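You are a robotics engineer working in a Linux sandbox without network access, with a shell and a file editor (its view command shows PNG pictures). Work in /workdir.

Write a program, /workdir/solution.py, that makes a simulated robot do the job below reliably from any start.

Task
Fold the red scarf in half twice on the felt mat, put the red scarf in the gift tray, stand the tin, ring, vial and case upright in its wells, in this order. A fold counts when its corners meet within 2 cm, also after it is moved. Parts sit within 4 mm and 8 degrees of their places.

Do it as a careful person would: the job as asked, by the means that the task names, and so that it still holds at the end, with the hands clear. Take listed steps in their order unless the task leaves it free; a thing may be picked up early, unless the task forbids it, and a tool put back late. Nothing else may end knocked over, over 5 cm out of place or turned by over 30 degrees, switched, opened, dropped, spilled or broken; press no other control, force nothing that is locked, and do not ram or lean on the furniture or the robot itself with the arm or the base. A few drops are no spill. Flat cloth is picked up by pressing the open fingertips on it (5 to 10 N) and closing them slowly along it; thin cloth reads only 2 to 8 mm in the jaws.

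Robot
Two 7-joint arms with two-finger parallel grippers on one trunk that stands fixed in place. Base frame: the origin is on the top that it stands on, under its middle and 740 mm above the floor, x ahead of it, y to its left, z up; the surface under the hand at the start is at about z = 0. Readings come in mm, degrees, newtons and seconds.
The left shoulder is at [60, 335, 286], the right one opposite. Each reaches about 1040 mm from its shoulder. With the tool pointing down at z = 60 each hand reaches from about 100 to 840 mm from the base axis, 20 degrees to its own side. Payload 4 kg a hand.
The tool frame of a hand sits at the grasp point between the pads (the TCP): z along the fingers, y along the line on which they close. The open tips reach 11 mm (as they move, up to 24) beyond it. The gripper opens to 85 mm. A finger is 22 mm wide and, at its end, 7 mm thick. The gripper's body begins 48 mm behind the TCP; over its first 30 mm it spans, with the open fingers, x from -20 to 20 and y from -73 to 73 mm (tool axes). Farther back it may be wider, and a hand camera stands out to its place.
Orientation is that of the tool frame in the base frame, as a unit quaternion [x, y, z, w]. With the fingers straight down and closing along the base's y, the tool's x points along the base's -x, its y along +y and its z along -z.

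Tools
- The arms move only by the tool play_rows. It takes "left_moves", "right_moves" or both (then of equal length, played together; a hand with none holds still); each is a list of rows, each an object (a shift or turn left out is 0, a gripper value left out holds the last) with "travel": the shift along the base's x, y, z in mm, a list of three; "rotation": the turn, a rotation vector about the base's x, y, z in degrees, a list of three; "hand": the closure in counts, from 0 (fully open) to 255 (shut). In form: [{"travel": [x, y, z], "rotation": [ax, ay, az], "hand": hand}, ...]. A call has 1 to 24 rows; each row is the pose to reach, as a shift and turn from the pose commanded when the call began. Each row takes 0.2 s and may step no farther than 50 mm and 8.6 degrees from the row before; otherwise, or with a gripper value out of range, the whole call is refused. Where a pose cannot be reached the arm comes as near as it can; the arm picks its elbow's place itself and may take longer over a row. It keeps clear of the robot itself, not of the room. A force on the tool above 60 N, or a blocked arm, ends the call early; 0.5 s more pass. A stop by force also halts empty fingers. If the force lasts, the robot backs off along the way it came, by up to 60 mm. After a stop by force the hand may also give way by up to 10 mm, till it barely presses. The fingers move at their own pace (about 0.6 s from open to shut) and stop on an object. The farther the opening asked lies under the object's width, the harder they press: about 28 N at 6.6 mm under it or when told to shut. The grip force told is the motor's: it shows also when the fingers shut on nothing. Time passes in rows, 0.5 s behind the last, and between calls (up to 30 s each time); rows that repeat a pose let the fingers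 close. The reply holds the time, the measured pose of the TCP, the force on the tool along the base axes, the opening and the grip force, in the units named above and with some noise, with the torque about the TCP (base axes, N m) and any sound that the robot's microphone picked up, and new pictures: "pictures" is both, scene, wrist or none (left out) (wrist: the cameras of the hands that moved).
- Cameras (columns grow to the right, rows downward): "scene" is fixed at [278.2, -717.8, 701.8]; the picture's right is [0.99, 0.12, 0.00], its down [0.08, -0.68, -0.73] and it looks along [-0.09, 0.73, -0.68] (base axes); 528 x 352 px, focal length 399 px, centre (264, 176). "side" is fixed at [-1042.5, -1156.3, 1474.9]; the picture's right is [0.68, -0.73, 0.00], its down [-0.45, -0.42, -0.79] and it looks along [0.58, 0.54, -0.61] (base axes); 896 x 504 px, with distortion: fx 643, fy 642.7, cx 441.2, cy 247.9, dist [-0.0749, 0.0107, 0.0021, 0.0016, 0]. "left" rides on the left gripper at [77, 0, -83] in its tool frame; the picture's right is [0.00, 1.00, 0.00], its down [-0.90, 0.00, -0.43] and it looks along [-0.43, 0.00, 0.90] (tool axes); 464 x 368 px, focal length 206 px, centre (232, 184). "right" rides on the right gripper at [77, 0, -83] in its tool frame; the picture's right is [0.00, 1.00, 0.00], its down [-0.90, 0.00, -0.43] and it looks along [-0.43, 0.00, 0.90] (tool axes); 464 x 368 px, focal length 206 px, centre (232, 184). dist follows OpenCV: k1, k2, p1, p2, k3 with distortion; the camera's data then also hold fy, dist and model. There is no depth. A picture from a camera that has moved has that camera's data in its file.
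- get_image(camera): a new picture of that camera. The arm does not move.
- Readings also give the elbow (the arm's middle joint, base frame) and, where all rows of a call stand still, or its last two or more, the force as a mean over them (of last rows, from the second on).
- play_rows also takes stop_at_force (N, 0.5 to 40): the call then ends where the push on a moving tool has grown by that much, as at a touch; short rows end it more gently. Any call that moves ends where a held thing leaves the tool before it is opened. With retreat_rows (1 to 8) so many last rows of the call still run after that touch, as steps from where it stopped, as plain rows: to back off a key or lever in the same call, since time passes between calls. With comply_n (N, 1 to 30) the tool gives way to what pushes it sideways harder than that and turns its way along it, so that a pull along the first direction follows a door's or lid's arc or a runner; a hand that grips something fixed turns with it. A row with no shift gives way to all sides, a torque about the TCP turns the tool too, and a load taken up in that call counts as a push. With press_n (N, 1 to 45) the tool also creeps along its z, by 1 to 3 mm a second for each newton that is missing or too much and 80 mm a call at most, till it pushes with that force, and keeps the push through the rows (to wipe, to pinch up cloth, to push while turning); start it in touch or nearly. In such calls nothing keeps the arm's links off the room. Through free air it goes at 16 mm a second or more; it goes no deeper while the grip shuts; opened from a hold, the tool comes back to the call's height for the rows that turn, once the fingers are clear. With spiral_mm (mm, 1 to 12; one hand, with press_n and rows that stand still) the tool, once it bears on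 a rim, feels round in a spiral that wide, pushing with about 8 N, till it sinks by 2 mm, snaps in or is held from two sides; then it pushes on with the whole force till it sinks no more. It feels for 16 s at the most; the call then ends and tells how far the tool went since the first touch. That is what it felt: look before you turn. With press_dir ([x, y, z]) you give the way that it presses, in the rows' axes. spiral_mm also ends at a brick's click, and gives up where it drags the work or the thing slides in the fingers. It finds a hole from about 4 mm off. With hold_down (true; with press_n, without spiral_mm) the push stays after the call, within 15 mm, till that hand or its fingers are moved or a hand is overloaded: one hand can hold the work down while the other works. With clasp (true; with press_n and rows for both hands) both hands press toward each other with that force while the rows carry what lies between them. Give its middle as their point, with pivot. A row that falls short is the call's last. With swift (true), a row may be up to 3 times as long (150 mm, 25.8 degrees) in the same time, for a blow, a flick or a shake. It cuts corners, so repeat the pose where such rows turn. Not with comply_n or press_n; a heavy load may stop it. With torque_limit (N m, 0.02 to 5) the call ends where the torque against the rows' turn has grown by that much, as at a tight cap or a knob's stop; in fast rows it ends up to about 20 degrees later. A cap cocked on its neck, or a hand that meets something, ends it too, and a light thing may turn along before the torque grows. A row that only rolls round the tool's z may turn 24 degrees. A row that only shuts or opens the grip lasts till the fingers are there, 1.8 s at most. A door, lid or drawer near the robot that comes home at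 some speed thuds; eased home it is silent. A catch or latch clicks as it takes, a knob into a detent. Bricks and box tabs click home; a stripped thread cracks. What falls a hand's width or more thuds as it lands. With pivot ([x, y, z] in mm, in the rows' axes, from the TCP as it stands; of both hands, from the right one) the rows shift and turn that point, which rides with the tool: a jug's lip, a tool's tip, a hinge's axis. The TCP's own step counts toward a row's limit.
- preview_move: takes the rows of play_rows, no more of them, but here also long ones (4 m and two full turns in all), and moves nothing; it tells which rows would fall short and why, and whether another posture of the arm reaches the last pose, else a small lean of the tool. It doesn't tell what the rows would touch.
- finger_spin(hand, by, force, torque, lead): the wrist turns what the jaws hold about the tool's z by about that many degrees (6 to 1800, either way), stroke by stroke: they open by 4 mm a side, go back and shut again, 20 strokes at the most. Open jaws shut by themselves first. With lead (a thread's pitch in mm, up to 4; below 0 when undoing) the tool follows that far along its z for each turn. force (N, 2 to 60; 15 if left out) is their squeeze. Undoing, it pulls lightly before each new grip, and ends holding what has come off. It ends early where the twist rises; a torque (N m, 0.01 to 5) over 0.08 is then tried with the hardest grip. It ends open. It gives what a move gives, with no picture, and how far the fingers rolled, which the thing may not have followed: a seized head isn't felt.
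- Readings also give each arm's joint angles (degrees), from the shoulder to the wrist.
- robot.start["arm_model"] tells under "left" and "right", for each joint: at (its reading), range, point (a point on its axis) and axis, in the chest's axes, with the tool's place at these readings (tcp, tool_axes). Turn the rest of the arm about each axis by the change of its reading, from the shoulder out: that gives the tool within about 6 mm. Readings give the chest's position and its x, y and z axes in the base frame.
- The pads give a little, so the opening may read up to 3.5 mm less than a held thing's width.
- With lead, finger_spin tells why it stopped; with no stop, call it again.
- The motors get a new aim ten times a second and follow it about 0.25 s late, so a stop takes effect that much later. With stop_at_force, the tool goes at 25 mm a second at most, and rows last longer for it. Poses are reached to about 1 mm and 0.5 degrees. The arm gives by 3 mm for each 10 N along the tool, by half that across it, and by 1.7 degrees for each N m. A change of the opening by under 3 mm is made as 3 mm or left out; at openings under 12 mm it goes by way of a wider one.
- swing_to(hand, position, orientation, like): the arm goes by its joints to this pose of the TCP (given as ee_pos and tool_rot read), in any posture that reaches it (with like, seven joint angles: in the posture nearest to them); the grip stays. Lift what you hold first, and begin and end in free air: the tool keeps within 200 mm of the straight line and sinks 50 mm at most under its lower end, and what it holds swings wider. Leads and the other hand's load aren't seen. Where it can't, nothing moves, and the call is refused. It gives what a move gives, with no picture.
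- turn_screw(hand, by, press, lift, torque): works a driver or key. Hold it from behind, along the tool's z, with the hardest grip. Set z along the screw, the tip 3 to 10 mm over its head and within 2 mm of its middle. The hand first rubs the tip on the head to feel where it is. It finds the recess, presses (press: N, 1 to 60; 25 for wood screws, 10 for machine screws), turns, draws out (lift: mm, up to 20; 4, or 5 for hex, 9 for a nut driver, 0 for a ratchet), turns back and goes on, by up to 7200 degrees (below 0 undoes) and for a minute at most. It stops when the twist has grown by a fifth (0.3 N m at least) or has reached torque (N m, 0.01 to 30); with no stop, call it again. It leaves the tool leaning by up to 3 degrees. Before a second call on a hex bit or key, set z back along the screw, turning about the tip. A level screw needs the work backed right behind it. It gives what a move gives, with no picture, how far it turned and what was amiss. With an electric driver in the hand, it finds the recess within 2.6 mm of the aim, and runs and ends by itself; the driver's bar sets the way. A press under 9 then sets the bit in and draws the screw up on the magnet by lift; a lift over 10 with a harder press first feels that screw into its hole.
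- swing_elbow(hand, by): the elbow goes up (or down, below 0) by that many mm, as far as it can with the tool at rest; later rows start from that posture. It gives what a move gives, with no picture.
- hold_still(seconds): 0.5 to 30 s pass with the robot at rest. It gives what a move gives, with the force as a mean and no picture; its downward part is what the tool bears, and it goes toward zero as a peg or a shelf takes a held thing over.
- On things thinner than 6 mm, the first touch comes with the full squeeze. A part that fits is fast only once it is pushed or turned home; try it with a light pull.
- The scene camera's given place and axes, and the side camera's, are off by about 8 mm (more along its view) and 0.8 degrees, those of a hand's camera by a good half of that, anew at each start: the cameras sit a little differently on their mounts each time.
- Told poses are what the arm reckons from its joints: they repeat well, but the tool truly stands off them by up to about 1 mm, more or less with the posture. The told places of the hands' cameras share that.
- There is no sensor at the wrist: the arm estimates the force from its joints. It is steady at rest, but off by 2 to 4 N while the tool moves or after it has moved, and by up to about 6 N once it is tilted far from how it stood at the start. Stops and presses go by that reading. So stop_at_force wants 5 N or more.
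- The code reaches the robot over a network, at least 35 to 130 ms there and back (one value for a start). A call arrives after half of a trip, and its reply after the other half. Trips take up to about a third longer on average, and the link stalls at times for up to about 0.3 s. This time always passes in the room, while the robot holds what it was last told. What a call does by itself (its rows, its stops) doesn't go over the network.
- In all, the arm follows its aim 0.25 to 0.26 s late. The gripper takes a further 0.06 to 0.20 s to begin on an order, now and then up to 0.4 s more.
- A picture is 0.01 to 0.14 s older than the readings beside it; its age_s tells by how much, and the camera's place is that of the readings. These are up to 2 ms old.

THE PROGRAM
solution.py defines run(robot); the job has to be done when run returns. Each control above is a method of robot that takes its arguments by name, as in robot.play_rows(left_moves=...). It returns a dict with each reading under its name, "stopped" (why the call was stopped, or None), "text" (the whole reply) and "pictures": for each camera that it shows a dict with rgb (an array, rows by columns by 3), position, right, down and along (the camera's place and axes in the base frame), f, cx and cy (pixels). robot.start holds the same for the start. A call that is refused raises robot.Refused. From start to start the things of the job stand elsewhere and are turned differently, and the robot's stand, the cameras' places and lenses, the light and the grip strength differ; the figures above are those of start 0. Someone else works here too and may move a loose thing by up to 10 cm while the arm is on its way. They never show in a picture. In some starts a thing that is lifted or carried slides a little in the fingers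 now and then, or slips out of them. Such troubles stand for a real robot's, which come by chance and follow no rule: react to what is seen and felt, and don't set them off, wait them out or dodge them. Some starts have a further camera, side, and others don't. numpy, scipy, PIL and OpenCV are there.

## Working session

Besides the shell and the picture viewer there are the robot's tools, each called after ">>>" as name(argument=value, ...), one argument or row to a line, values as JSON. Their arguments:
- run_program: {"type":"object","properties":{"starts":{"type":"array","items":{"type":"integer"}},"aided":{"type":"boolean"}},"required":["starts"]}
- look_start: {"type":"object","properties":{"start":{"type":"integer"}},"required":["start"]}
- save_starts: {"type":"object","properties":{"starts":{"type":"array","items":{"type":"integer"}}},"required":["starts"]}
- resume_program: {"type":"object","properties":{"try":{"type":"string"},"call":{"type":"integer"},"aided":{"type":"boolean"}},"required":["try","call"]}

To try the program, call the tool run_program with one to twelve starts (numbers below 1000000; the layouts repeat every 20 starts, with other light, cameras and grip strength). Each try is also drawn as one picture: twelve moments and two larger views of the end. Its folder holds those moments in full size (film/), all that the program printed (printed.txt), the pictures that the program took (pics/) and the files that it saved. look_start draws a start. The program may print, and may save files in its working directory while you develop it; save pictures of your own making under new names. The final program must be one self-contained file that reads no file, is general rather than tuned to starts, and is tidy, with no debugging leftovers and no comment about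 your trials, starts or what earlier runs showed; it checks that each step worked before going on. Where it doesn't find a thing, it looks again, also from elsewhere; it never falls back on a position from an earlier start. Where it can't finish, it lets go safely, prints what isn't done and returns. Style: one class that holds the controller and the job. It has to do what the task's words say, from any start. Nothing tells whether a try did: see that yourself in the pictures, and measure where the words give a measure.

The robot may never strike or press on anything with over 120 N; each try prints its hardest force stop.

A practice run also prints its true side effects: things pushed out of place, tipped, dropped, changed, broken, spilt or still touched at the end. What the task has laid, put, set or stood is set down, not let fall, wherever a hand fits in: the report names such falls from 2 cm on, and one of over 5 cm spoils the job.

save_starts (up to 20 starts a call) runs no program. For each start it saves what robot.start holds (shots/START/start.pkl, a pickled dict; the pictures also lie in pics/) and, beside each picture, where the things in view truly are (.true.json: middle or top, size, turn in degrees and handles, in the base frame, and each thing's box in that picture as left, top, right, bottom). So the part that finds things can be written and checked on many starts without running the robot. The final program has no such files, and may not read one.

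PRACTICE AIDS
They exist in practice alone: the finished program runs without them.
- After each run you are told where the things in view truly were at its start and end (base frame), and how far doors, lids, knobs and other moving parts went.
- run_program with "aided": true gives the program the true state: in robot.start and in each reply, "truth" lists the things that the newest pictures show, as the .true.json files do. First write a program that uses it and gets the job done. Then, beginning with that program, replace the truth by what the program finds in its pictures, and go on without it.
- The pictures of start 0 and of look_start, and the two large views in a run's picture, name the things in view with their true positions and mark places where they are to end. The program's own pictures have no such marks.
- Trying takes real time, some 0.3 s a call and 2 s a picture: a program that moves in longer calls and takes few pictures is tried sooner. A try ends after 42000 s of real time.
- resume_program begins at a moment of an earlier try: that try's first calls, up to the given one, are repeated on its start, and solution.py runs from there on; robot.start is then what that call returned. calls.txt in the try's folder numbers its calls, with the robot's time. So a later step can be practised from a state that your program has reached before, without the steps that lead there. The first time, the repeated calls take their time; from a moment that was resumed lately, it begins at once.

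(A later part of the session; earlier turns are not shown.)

>>> run_program(
  starts=[40,180,760,940,960,920,740,0,100,200,780,840],
  aided=true,
)

```text
start 40: the program ran to its end; ended at 153 s after 48 calls; force stops 3, the hardest at 67 N; side effects: none; picture: runs/038_start40/film.png
truly, at the start (base frame, mm): red scarf middle [400.0, 353.0, 3.0], its own corners [[220.0, 533.0, 3.0], [220.0, 173.0, 3.0], [580.0, 173.0, 3.0], [580.0, 533.0, 3.0]], 100% lying open; felt mat top [460.0, 373.0, 3.0], turned 90.0 degrees; gift tray top [292.0, -37.0, 4.0], turned 90.0 degrees; hair pin tin middle [81.0, -224.0, 13.0], turned -163.0 degrees; wooden scarf ring middle [187.0, -309.0, 13.0], turned 4.0 degrees; glitter vial middle [101.0, -143.0, 21.0], turned -26.0 degrees; brooch case middle [392.0, -306.0, 15.0], turned -133.0 degrees; small wicker basket middle [504.0, -78.0, 20.0], turned -91.0 degrees; gift tray middle [292.0, -77.0, 15.0], turned -90.0 degrees
truly, at the end (base frame, mm): red scarf middle [363.0, 361.0, 12.0], its own corners [[227.0, 372.0, 13.0], [331.0, 399.0, 10.0], [307.0, 360.0, 11.0], [518.0, 466.0, 6.0]], 28% lying open; felt mat top [460.0, 373.0, 3.0], turned 90.0 degrees; gift tray top [292.0, -37.0, 4.0], turned 90.0 degrees; hair pin tin middle [81.0, -224.0, 13.0], turned -163.0 degrees; wooden scarf ring middle [187.0, -309.0, 13.0], turned 4.0 degrees; glitter vial middle [101.0, -143.0, 21.0], turned -26.0 degrees; brooch case middle [392.0, -306.0, 15.0], turned -133.0 degrees; folded teal t-shirt middle [345.0, 768.0, 31.0], turned -89.0 degrees; folded teal t-shirt middle [355.0, 772.0, 10.0], turned -91.0 degrees

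start 180: the program ran to its end; ended at 201 s after 52 calls; force stops 3, the hardest at 72 N; side effects: neckerchief is still touched; picture: runs/038_start180/film.png
truly, at the start (base frame, mm): red scarf middle [400.0, 353.0, 3.0], its own corners [[220.0, 533.0, 3.0], [220.0, 173.0, 3.0], [580.0, 173.0, 3.0], [580.0, 533.0, 3.0]], 100% lying open; felt mat top [460.0, 373.0, 3.0], turned 90.0 degrees; gift tray top [292.0, -38.0, 4.0], turned 90.0 degrees; hair pin tin middle [81.0, -224.0, 13.0], turned -163.0 degrees; wooden scarf ring middle [187.0, -309.0, 13.0], turned 4.0 degrees; glitter vial middle [101.0, -143.0, 21.0], turned -26.0 degrees; brooch case middle [392.0, -306.0, 15.0], turned -133.0 degrees; small wicker basket middle [504.0, -79.0, 20.0], turned -91.0 degrees; gift tray middle [292.0, -78.0, 15.0], turned -90.0 degrees
truly, at the end (base frame, mm): red scarf middle [401.0, 354.0, 6.0], its own corners [[233.0, 518.0, 3.0], [234.0, 198.0, 3.0], [574.0, 184.0, 3.0], [557.0, 532.0, 3.0]], 88% lying open; felt mat top [460.0, 373.0, 3.0], turned 90.0 degrees; gift tray top [292.0, -38.0, 4.0], turned 90.0 degrees; hair pin tin middle [81.0, -224.0, 13.0], turned -163.0 degrees; wooden scarf ring middle [187.0, -309.0, 13.0], turned 4.0 degrees; glitter vial middle [101.0, -143.0, 21.0], turned -26.0 degrees; brooch case middle [392.0, -306.0, 15.0], turned -133.0 degrees; folded teal t-shirt middle [345.0, 768.0, 31.0], turned -89.0 degrees; folded teal t-shirt middle [355.0, 772.0, 10.0], turned -91.0 degrees

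start 760: the program ran to its end; ended at 190 s after 48 calls; force stops 3, the hardest at 63 N; side effects: none; picture: runs/038_start760/film.png
truly, at the start (base frame, mm): red scarf middle [400.0, 353.0, 3.0], its own corners [[220.0, 533.0, 3.0], [220.0, 173.0, 3.0], [580.0, 173.0, 3.0], [580.0, 533.0, 3.0]], 100% lying open; felt mat top [460.0, 373.0, 3.0], turned 90.0 degrees; gift tray top [292.0, -37.0, 4.0], turned 90.0 degrees; hair pin tin middle [81.0, -224.0, 13.0], turned -163.0 degrees; wooden scarf ring middle [187.0, -309.0, 13.0], turned 4.0 degrees; glitter vial middle [101.0, -143.0, 21.0], turned -26.0 degrees; brooch case middle [392.0, -306.0, 15.0], turned -133.0 degrees; small wicker basket middle [504.0, -78.0, 20.0], turned -91.0 degrees; gift tray middle [292.0, -77.0, 15.0], turned -90.0 degrees
truly, at the end (base frame, mm): red scarf middle [377.0, 360.0, 11.0], its own corners [[247.0, 469.0, 3.0], [427.0, 309.0, 26.0], [313.0, 370.0, 47.0], [536.0, 466.0, 8.0]], 35% lying open; felt mat top [460.0, 373.0, 3.0], turned 90.0 degrees; gift tray top [292.0, -37.0, 4.0], turned 90.0 degrees; hair pin tin middle [81.0, -224.0, 13.0], turned -163.0 degrees; wooden scarf ring middle [187.0, -309.0, 13.0], turned 4.0 degrees; glitter vial middle [101.0, -143.0, 21.0], turned -26.0 degrees; brooch case middle [392.0, -306.0, 15.0], turned -133.0 degrees; folded teal t-shirt middle [345.0, 768.0, 31.0], turned -89.0 degrees; folded teal t-shirt middle [355.0, 772.0, 10.0], turned -91.0 degrees; small wicker basket middle [504.0, -78.0, 20.0], turned -91.0 degrees; gift tray middle [292.0, -77.0, 15.0], turned -90.0 degrees

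start 940: the program ran to its end; ended at 156 s after 52 calls; force stops 2, the hardest at 62 N; side effects: none; picture: runs/038_start940/film.png
truly, at the start (base frame, mm): red scarf middle [400.0, 353.0, 3.0], its own corners [[220.0, 533.0, 3.0], [220.0, 173.0, 3.0], [580.0, 173.0, 3.0], [580.0, 533.0, 3.0]], 100% lying open; felt mat top [460.0, 373.0, 3.0], turned 90.0 degrees; gift tray top [292.0, -38.0, 4.0], turned 90.0 degrees; hair pin tin middle [81.0, -224.0, 13.0], turned -163.0 degrees; wooden scarf ring middle [187.0, -309.0, 13.0], turned 4.0 degrees; glitter vial middle [101.0, -143.0, 21.0], turned -26.0 degrees; brooch case middle [392.0, -306.0, 15.0], turned -133.0 degrees; small wicker basket middle [504.0, -79.0, 20.0], turned -91.0 degrees; gift tray middle [292.0, -78.0, 15.0], turned -90.0 degrees; bare hair stick middle [232.0, -447.0, 22.0], turned -90.0 degrees; hair stick pattern card middle [619.0, -645.0, 133.0], turned -90.0 degrees; bare hair stick middle [232.0, -485.0, 22.0], turned -90.0 degrees
truly, at the end (base frame, mm): red scarf middle [407.0, 357.0, 6.0], its own corners [[234.0, 531.0, 3.0], [242.0, 185.0, 3.0], [574.0, 185.0, 3.0], [581.0, 524.0, 3.0]], 92% lying open; felt mat top [460.0, 373.0, 3.0], turned 90.0 degrees; hair pin tin middle [81.0, -224.0, 13.0], turned -163.0 degrees; wooden scarf ring middle [187.0, -309.0, 13.0], turned 4.0 degrees; glitter vial middle [101.0, -143.0, 21.0], turned -26.0 degrees; brooch case middle [392.0, -306.0, 15.0], turned -133.0 degrees; folded teal t-shirt middle [345.0, 768.0, 31.0], turned -89.0 degrees; folded teal t-shirt middle [355.0, 772.0, 10.0], turned -91.0 degrees

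start 960: the program ran to its end; ended at 135 s after 45 calls; force stops 6, the hardest at 68 N; side effects: neckerchief is still touched; picture: runs/038_start960/film.png
truly, at the start (base frame, mm): red scarf middle [400.0, 353.0, 3.0], its own corners [[220.0, 533.0, 3.0], [220.0, 173.0, 3.0], [580.0, 173.0, 3.0], [580.0, 533.0, 3.0]], 100% lying open; felt mat top [460.0, 373.0, 3.0], turned 90.0 degrees; gift tray top [292.0, -37.0, 4.0], turned 90.0 degrees; hair pin tin middle [81.0, -224.0, 13.0], turned -163.0 degrees; wooden scarf ring middle [187.0, -309.0, 13.0], turned 4.0 degrees; glitter vial middle [101.0, -143.0, 21.0], turned -26.0 degrees; brooch case middle [392.0, -306.0, 15.0], turned -133.0 degrees; small wicker basket middle [504.0, -78.0, 20.0], turned -91.0 degrees; gift tray middle [292.0, -77.0, 15.0], turned -90.0 degrees; bare hair stick middle [232.0, -446.0, 22.0], turned -90.0 degrees
truly, at the end (base frame, mm): red scarf middle [424.0, 357.0, 46.0], its own corners [[455.0, 500.0, 56.0], [400.0, 237.0, 53.0], [504.0, 198.0, 4.0], [480.0, 520.0, 22.0]], 30% lying open; felt mat top [460.0, 373.0, 3.0], turned 90.0 degrees; hair pin tin middle [81.0, -224.0, 13.0], turned -163.0 degrees; wooden scarf ring middle [187.0, -309.0, 13.0], turned 4.0 degrees; glitter vial middle [101.0, -143.0, 21.0], turned -26.0 degrees; brooch case middle [392.0, -306.0, 15.0], turned -133.0 degrees; folded teal t-shirt middle [345.0, 768.0, 31.0], turned -89.0 degrees; folded teal t-shirt middle [355.0, 772.0, 10.0], turned -91.0 degrees; small wicker basket middle [504.0, -78.0, 20.0], turned -91.0 degrees

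start 920: the program ran to its end; ended at 133 s after 57 calls; force stops 5, the hardest at 66 N; side effects: neckerchief is still touched; picture: runs/038_start920/film.png
truly, at the start (base frame, mm): red scarf middle [400.0, 353.0, 3.0], its own corners [[220.0, 533.0, 3.0], [220.0, 173.0, 3.0], [580.0, 173.0, 3.0], [580.0, 533.0, 3.0]], 100% lying open; felt mat top [460.0, 373.0, 3.0], turned 90.0 degrees; gift tray top [292.0, -38.0, 4.0], turned 90.0 degrees; hair pin tin middle [81.0, -224.0, 13.0], turned -163.0 degrees; wooden scarf ring middle [187.0, -309.0, 13.0], turned 4.0 degrees; glitter vial middle [101.0, -143.0, 21.0], turned -26.0 degrees; brooch case middle [392.0, -306.0, 15.0], turned -133.0 degrees; small wicker basket middle [504.0, -79.0, 20.0], turned -91.0 degrees; gift tray middle [292.0, -78.0, 15.0], turned -90.0 degrees
truly, at the end (base frame, mm): red scarf middle [336.0, 566.0, 205.0], its own corners [[301.0, 659.0, 51.0], [371.0, 534.0, 12.0], [366.0, 502.0, 216.0], [356.0, 570.0, 238.0]], 12% lying open; felt mat top [460.0, 373.0, 3.0], turned 90.0 degrees; hair pin tin middle [81.0, -224.0, 13.0], turned -163.0 degrees; wooden scarf ring middle [187.0, -309.0, 13.0], turned 4.0 degrees; glitter vial middle [101.0, -143.0, 21.0], turned -26.0 degrees; brooch case middle [392.0, -306.0, 15.0], turned -133.0 degrees; folded teal t-shirt middle [345.0, 768.0, 31.0], turned -89.0 degrees; folded teal t-shirt middle [355.0, 772.0, 10.0], turned -91.0 degrees; small wicker basket middle [504.0, -79.0, 20.0], turned -91.0 degrees; gift tray middle [292.0, -78.0, 15.0], turned -90.0 degrees

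start 740: the program ran to its end; ended at 161 s after 55 calls; force stops 4, the hardest at 65 N; side effects: none; picture: runs/038_start740/film.png
truly, at the start (base frame, mm): red scarf middle [400.0, 353.0, 3.0], its own corners [[220.0, 533.0, 3.0], [220.0, 173.0, 3.0], [580.0, 173.0, 3.0], [580.0, 533.0, 3.0]], 100% lying open; felt mat top [460.0, 373.0, 3.0], turned 90.0 degrees; gift tray top [292.0, -37.0, 4.0], turned 90.0 degrees; hair pin tin middle [81.0, -224.0, 13.0], turned -163.0 degrees; wooden scarf ring middle [187.0, -309.0, 13.0], turned 4.0 degrees; glitter vial middle [101.0, -143.0, 21.0], turned -26.0 degrees; brooch case middle [392.0, -306.0, 15.0], turned -133.0 degrees; small wicker basket middle [504.0, -78.0, 20.0], turned -91.0 degrees; gift tray middle [292.0, -77.0, 15.0], turned -90.0 degrees; bare hair stick middle [232.0, -446.0, 22.0], turned -90.0 degrees; bare hair stick middle [232.0, -484.0, 22.0], turned -90.0 degrees
truly, at the end (base frame, mm): red scarf middle [414.0, 331.0, 12.0], its own corners [[246.0, 477.0, 3.0], [343.0, 180.0, 3.0], [440.0, 208.0, 3.0], [583.0, 463.0, 3.0]], 62% lying open; felt mat top [460.0, 373.0, 3.0], turned 90.0 degrees; gift tray top [292.0, -37.0, 4.0], turned 90.0 degrees; hair pin tin middle [81.0, -224.0, 13.0], turned -163.0 degrees; wooden scarf ring middle [187.0, -309.0, 13.0], turned 4.0 degrees; glitter vial middle [101.0, -143.0, 21.0], turned -26.0 degrees; brooch case middle [392.0, -306.0, 15.0], turned -133.0 degrees; folded teal t-shirt middle [345.0, 768.0, 31.0], turned -89.0 degrees; folded teal t-shirt middle [355.0, 772.0, 10.0], turned -91.0 degrees; gift tray middle [292.0, -77.0, 15.0], turned -90.0 degrees; small wicker basket middle [504.0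, -78.0, 20.0], turned -91.0 degrees

start 0: the program ran to its end; ended at 127 s after 52 calls; force stops 5, the hardest at 62 N; side effects: none; picture: runs/038_start0/film.png
truly, at the start (base frame, mm): red scarf middle [400.0, 353.0, 3.0], its own corners [[220.0, 533.0, 3.0], [220.0, 173.0, 3.0], [580.0, 173.0, 3.0], [580.0, 533.0, 3.0]], 100% lying open; felt mat top [460.0, 373.0, 3.0], turned 90.0 degrees; gift tray top [292.0, -37.0, 4.0], turned 90.0 degrees; hair pin tin middle [81.0, -224.0, 13.0], turned -163.0 degrees; wooden scarf ring middle [187.0, -309.0, 13.0], turned 4.0 degrees; glitter vial middle [101.0, -143.0, 21.0], turned -26.0 degrees; brooch case middle [392.0, -306.0, 15.0], turned -133.0 degrees; small wicker basket middle [504.0, -78.0, 20.0], turned -91.0 degrees; gift tray middle [292.0, -77.0, 15.0], turned -90.0 degrees; bare hair stick middle [232.0, -446.0, 22.0], turned -90.0 degrees
truly, at the end (base frame, mm): red scarf middle [536.0, 423.0, 14.0], its own corners [[578.0, 459.0, 3.0], [340.0, 314.0, 3.0], [682.0, 297.0, 5.0], [621.0, 440.0, 10.0]], 52% lying open; felt mat top [460.0, 373.0, 3.0], turned 90.0 degrees; gift tray top [292.0, -37.0, 4.0], turned 90.0 degrees; hair pin tin middle [81.0, -224.0, 13.0], turned -163.0 degrees; wooden scarf ring middle [187.0, -309.0, 13.0], turned 4.0 degrees; glitter vial middle [101.0, -143.0, 21.0], turned -26.0 degrees; brooch case middle [392.0, -306.0, 15.0], turned -133.0 degrees; small wicker basket middle [504.0, -78.0, 20.0], turned -91.0 degrees; folded teal t-shirt middle [345.0, 768.0, 31.0], turned -89.0 degrees; folded teal t-shirt middle [355.0, 772.0, 10.0], turned -91.0 degrees; gift tray middle [292.0, -77.0, 15.0], turned -90.0 degrees

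start 100: the program ran to its end; ended at 129 s after 54 calls; force stops 2, the hardest at 66 N; side effects: neckerchief is still touched; picture: runs/038_start100/film.png
truly, at the start (base frame, mm): red scarf middle [400.0, 353.0, 3.0], its own corners [[220.0, 533.0, 3.0], [220.0, 173.0, 3.0], [580.0, 173.0, 3.0], [580.0, 533.0, 3.0]], 100% lying open; felt mat top [460.0, 373.0, 3.0], turned 90.0 degrees; gift tray top [292.0, -37.0, 4.0], turned 90.0 degrees; hair pin tin middle [81.0, -224.0, 13.0], turned -163.0 degrees; wooden scarf ring middle [187.0, -309.0, 13.0], turned 4.0 degrees; glitter vial middle [101.0, -143.0, 21.0], turned -26.0 degrees; brooch case middle [392.0, -306.0, 15.0], turned -133.0 degrees; small wicker basket middle [504.0, -78.0, 20.0], turned -91.0 degrees; gift tray middle [292.0, -77.0, 15.0], turned -90.0 degrees
truly, at the end (base frame, mm): red scarf middle [345.0, 547.0, 250.0], its own corners [[288.0, 664.0, 288.0], [299.0, 551.0, 32.0], [426.0, 453.0, 240.0], [474.0, 531.0, 256.0]], 21% lying open; felt mat top [460.0, 373.0, 3.0], turned 90.0 degrees; gift tray top [292.0, -37.0, 4.0], turned 90.0 degrees; hair pin tin middle [81.0, -224.0, 13.0], turned -163.0 degrees; wooden scarf ring middle [187.0, -309.0, 13.0], turned 4.0 degrees; glitter vial middle [101.0, -143.0, 21.0], turned -26.0 degrees; brooch case middle [392.0, -306.0, 15.0], turned -133.0 degrees; folded teal t-shirt middle [345.0, 768.0, 31.0], turned -89.0 degrees; folded teal t-shirt middle [355.0, 772.0, 10.0], turned -91.0 degrees; small wicker basket middle [504.0, -78.0, 20.0], turned -91.0 degrees

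start 200: the program ran to its end; ended at 130 s after 48 calls; force stops 1, the hardest at 64 N; side effects: none; picture: runs/038_start200/film.png
truly, at the start (base frame, mm): red scarf middle [400.0, 353.0, 3.0], its own corners [[220.0, 533.0, 3.0], [220.0, 173.0, 3.0], [580.0, 173.0, 3.0], [580.0, 533.0, 3.0]], 100% lying open; felt mat top [460.0, 373.0, 3.0], turned 90.0 degrees; gift tray top [292.0, -37.0, 4.0], turned 90.0 degrees; hair pin tin middle [81.0, -224.0, 13.0], turned -163.0 degrees; wooden scarf ring middle [187.0, -309.0, 13.0], turned 4.0 degrees; glitter vial middle [101.0, -143.0, 21.0], turned -26.0 degrees; brooch case middle [392.0, -306.0, 15.0], turned -133.0 degrees; small wicker basket middle [504.0, -78.0, 20.0], turned -91.0 degrees; gift tray middle [292.0, -77.0, 15.0], turned -90.0 degrees
truly, at the end (base frame, mm): red scarf middle [404.0, 359.0, 5.0], its own corners [[241.0, 535.0, 3.0], [239.0, 189.0, 3.0], [562.0, 179.0, 3.0], [574.0, 528.0, 3.0]], 90% lying open; felt mat top [460.0, 373.0, 3.0], turned 90.0 degrees; gift tray top [292.0, -37.0, 4.0], turned 90.0 degrees; hair pin tin middle [81.0, -224.0, 13.0], turned -163.0 degrees; wooden scarf ring middle [187.0, -309.0, 13.0], turned 4.0 degrees; glitter vial middle [101.0, -143.0, 21.0], turned -26.0 degrees; brooch case middle [392.0, -306.0, 15.0], turned -133.0 degrees; folded teal t-shirt middle [345.0, 768.0, 31.0], turned -89.0 degrees; folded teal t-shirt middle [355.0, 772.0, 10.0], turned -91.0 degrees

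start 780: the program ran to its end; ended at 109 s after 55 calls; force stops 2, the hardest at 63 N; side effects: neckerchief is still touched; picture: runs/038_start780/film.png
truly, at the start (base frame, mm): red scarf middle [400.0, 353.0, 3.0], its own corners [[220.0, 533.0, 3.0], [220.0, 173.0, 3.0], [580.0, 173.0, 3.0], [580.0, 533.0, 3.0]], 100% lying open; felt mat top [460.0, 373.0, 3.0], turned 90.0 degrees; gift tray top [292.0, -38.0, 4.0], turned 90.0 degrees; hair pin tin middle [81.0, -224.0, 13.0], turned -163.0 degrees; wooden scarf ring middle [187.0, -309.0, 13.0], turned 4.0 degrees; glitter vial middle [101.0, -143.0, 21.0], turned -26.0 degrees; brooch case middle [392.0, -306.0, 15.0], turned -133.0 degrees; small wicker basket middle [504.0, -79.0, 20.0], turned -91.0 degrees; gift tray middle [292.0, -78.0, 15.0], turned -90.0 degrees
truly, at the end (base frame, mm): red scarf middle [336.0, 492.0, 182.0], its own corners [[321.0, 527.0, 3.0], [368.0, 478.0, 7.0], [386.0, 542.0, 255.0], [428.0, 493.0, 203.0]], 11% lying open; felt mat top [460.0, 373.0, 3.0], turned 90.0 degrees; gift tray top [292.0, -38.0, 4.0], turned 90.0 degrees; hair pin tin middle [81.0, -224.0, 13.0], turned -163.0 degrees; wooden scarf ring middle [187.0, -309.0, 13.0], turned 4.0 degrees; glitter vial middle [101.0, -143.0, 21.0], turned -26.0 degrees; brooch case middle [392.0, -306.0, 15.0], turned -133.0 degrees; folded teal t-shirt middle [345.0, 768.0, 31.0], turned -89.0 degrees; folded teal t-shirt middle [355.0, 772.0, 10.0], turned -91.0 degrees; small wicker basket middle [504.0, -79.0, 20.0], turned -91.0 degrees

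start 840: the program ran to its end; ended at 124 s after 55 calls; force stops 2, the hardest at 60 N; side effects: neckerchief is still touched; picture: runs/038_start840/film.png
truly, at the start (base frame, mm): red scarf middle [400.0, 353.0, 3.0], its own corners [[220.0, 533.0, 3.0], [220.0, 173.0, 3.0], [580.0, 173.0, 3.0], [580.0, 533.0, 3.0]], 100% lying open; felt mat top [460.0, 373.0, 3.0], turned 90.0 degrees; gift tray top [292.0, -38.0, 4.0], turned 90.0 degrees; hair pin tin middle [81.0, -224.0, 13.0], turned -163.0 degrees; wooden scarf ring middle [187.0, -309.0, 13.0], turned 4.0 degrees; glitter vial middle [101.0, -143.0, 21.0], turned -26.0 degrees; brooch case middle [392.0, -306.0, 15.0], turned -133.0 degrees; small wicker basket middle [504.0, -79.0, 20.0], turned -91.0 degrees; gift tray middle [292.0, -78.0, 15.0], turned -90.0 degrees
truly, at the end (base frame, mm): red scarf middle [344.0, 502.0, 167.0], its own corners [[363.0, 564.0, 3.0], [368.0, 442.0, 3.0], [460.0, 494.0, 293.0], [415.0, 538.0, 171.0]], 15% lying open; felt mat top [460.0, 373.0, 3.0], turned 90.0 degrees; hair pin tin middle [81.0, -224.0, 13.0], turned -163.0 degrees; wooden scarf ring middle [187.0, -309.0, 13.0], turned 4.0 degrees; glitter vial middle [101.0, -143.0, 21.0], turned -26.0 degrees; brooch case middle [392.0, -306.0, 15.0], turned -133.0 degrees; folded teal t-shirt middle [345.0, 768.0, 31.0], turned -89.0 degrees; folded teal t-shirt middle [355.0, 772.0, 10.0], turned -91.0 degrees; small wicker basket middle [504.0, -79.0, 20.0], turned -91.0 degrees
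```

```bash
cd /workdir; grep -H '^R' runs/038_*/log.txt | sed 's/runs.038_start//;s/.log.txt:R//;s/, /,/g' | sort -k2,2 -k4,4 -k1,1n
```

```text
740 drag l 0 t0 22 36.4 (20.4,23,(5.7,3.5)) (50.4,29) (87.9,27,(8.0,3.5))
760 drag l 0 t0 12 34.8 (19.6,18,(3.9,2.3)) (57.6,28) (88.0,28,(10.6,2.5))
780 drag l 0 t0 12 35.2 (20.1,12,(0.8,-0.0)) (48.5,26) (88.1,27,(4.0,2.7)) (87.6,26) (88.1,24,(9.7,6.3))
0 drag l 1 t0 3 35.2 (18.0,14,(5.7,3.8)) (52.0,19) (88.0,20,(6.9,4.7))
840 drag l 1 t0 3 36.0 (19.1,15,(5.5,2.9)) (45.2,16) (88.1,18,(13.1,6.1))
940 drag l 1 t0 3 38.0 (20.4,3,(0.8,0.3)) (47.7,3) (88.0,11,(4.4,3.0)) (88.0,18) (88.0,18,(8.8,3.9))
40 drag r 2 t0 63 34.8 (20.4,61,(3.7,-0.5)) (43.6,59) (19.6,59,(4.5,0.8)) (44.5,59) (88.0,41,(0.3,-0.5)) (88.0,40)
100 drag r 2 t0 366 32.6 (16.6,366,(-0.0,-0.0)) (36.5,366) (17.3,366,(-0.0,-0.0)) (36.5,366) (17.3,366,(-0.0,-0.0)) (30.1,366)
960 drag r 2 t0 134 34.9 (16.8,93,(15.9,2.1))
180 drag r 3 t0 24 36.4 (18.7,28,(4.7,2.6)) (74.5,20) (87.8,21,(6.1,2.3))
200 drag r 3 t0 21 35.3 (17.9,24,(2.6,0.9)) (42.8,23) (20.7,21,(3.1,1.1)) (44.0,21) (71.7,23,(6.6,2.0))
920 drag r 3 t0 362 32.4 (17.7,362,(-0.0,-0.0)) (36.3,362) (17.2,362,(-0.0,-0.0)) (36.3,362) (17.2,362,(-0.0,-0.0)) (36.1,362)
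180 st1 l 0 t0 19 38.2 (21.2,20,(5.6,4.2)) (50.4,24) (82.1,25,(9.2,6.5))
200 st1 l 0 t0 23 34.7 (18.8,23,(6.3,4.0))
920 st1 l 0 t0 19 36.1 (18.9,24,(5.3,3.7)) (88.1,32) (88.1,32,(11.1,6.0))
740 st1 l 1 t0 3 36.1 (20.7,14,(4.8,3.1)) (44.0,13) (19.3,18,(3.7,1.9)) (58.8,18) (73.1,19,(5.4,2.8)) (87.9,21)
760 st1 l 1 t0 3 36.0 (19.6,15,(8.1,5.8))
780 st1 l 1 t0 3 36.0 (20.1,14,(6.9,5.0))
0 st1 r 2 t0 55 34.4 (17.6,55,(18.5,10.1))
840 st1 r 2 t0 365 32.3 (16.5,365,(-0.0,-0.0)) (35.6,365) (16.8,365,(-0.0,-0.0)) (35.6,365) (16.8,365,(-0.0,-0.0)) (35.6,365)
940 st1 r 2 t0 29 35.9 (21.6,35,(4.7,3.2)) (43.3,34) (22.5,35,(5.0,3.0)) (42.8,35) (21.2,36,(5.1,2.3)) (45.1,35)
40 st1 r 3 t0 20 36.0 (18.9,23,(1.8,0.0)) (88.0,25) (88.0,25,(1.3,0.6)) (88.0,26) (88.0,26,(6.2,5.2))
100 st1 r 3 t0 366 33.6 (16.3,366,(-0.0,-0.0)) (36.8,366) (16.3,366,(-0.0,-0.0)) (35.5,366) (16.6,366,(-0.0,-0.0)) (35.5,366)
960 st1 r 3 t0 62 35.1 (17.2,62,(5.1,-1.0)) (88.1,63) (88.1,63,(11.3,4.1))
40 st2 l 0 t0 10 35.6 (19.6,20,(6.1,4.3))
100 st2 l 0 t0 87 34.9 (18.2,48,(3.8,-0.1)) (49.9,50) (88.0,45,(10.7,6.8))
960 st2 l 0 t0 61 35.1 (18.8,60,(0.3,-0.0)) (58.0,60) (88.1,61,(11.2,9.7))
180 st2 l 1 t0 3 36.7 (21.6,3,(1.2,1.0)) (44.6,5) (65.9,5,(3.6,2.4)) (87.8,20) (87.8,20,(5.7,4.1)) (87.8,20)
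200 st2 l 1 t0 3 35.6 (18.5,15,(5.6,3.7)) (51.2,19) (69.2,23,(9.8,3.0))
920 st2 l 1 t0 3 36.3 (19.6,13,(3.8,2.6)) (43.9,14) (88.1,18,(4.3,2.1)) (88.1,18) (88.1,18,(3.9,0.2)) (88.1,19)
740 st2 r 2 t0 83 35.3 (19.9,59,(-2.3,-3.2)) (41.7,59) (20.4,59,(-3.2,-4.1)) (42.3,59) (18.8,58,(-0.1,-4.7)) (56.8,55)
760 st2 r 2 t0 46 36.0 (19.6,44,(-2.2,-2.5)) (41.6,44) (19.6,43,(-3.0,-3.7)) (44.0,42) (88.0,54,(1.2,-0.2)) (88.0,53)
780 st2 r 2 t0 356 32.5 (17.7,356,(-0.0,-0.0)) (35.5,356) (16.8,356,(-0.0,-0.0)) (36.0,356) (16.8,356,(-0.0,-0.0)) (36.4,356)
0 st2 r 3 t0 55 33.2 (17.2,55,(0.7,0.5)) (36.0,55) (17.2,55,(0.1,0.0)) (36.4,55) (17.2,55,(-0.0,-0.0)) (37.6,55)
840 st2 r 3 t0 365 32.3 (16.5,365,(-0.0,-0.0)) (36.3,365) (16.5,365,(-0.0,-0.0)) (36.3,365) (16.5,365,(-0.0,-0.0)) (36.3,365)
940 st2 r 3 t0 24 36.8 (22.1,27,(1.1,0.7)) (64.0,26) (88.0,29,(7.0,5.7))
0 st5 l 0 t0 69 35.2 (18.0,65,(3.0,1.6)) (88.0,60) (88.0,60,(1.3,-0.2)) (88.0,58) (88.0,58,(-0.5,-3.0)) (88.0,58)
840 st5 l 0 t0 18 35.3 (18.5,22,(5.6,3.3)) (61.1,30) (88.1,31,(8.6,4.2))
940 st5 l 0 t0 17 38.4 (21.6,15,(1.2,0.8)) (61.5,15) (88.0,24,(6.5,4.7))
40 st5 l 1 t0 3 35.6 (20.0,3,(0.8,0.4)) (53.6,5) (88.0,11,(9.9,4.2))
100 st5 l 1 t0 3 35.5 (18.9,15,(6.0,2.6)) (40.0,15) (88.0,18,(7.7,3.1))
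960 st5 l 1 t0 3 35.6 (19.6,3,(0.4,0.0)) (88.1,18) (88.1,18,(5.0,3.1)) (88.1,18) (88.1,18,(6.2,3.6))
180 st5 r 2 t0 20 35.6 (21.6,21,(-0.8,-1.2)) (45.7,19) (46.1,19,(-0.1,-0.4)) (65.5,21) (87.8,24,(3.7,2.0)) (87.8,29)
200 st5 r 2 t0 25 33.9 (18.8,25,(5.6,3.7)) (34.4,26) (18.8,26,(5.3,3.5)) (40.3,26) (18.5,26,(5.8,3.7)) (41.2,26)
920 st5 r 2 t0 362 32.9 (17.2,362,(-0.0,-0.0)) (36.3,362) (17.2,362,(-0.0,-0.0)) (37.5,362) (17.2,362,(12.1,9.5))
740 st5 r 3 t0 26 36.1 (19.6,29,(-0.7,-1.0)) (56.0,32) (87.9,33,(3.1,1.5)) (87.9,32) (87.9,34,(10.1,3.8))
760 st5 r 3 t0 29 36.0 (19.2,30,(1.0,-0.0)) (71.2,34) (88.0,34,(5.1,3.2)) (88.0,34) (88.0,36,(14.6,12.0))
780 st5 r 3 t0 356 33.2 (16.8,356,(-0.0,-0.0)) (36.0,356) (16.8,356,(-0.0,-0.0)) (36.0,356) (16.8,356,(-0.0,-0.0)) (37.6,356)
```

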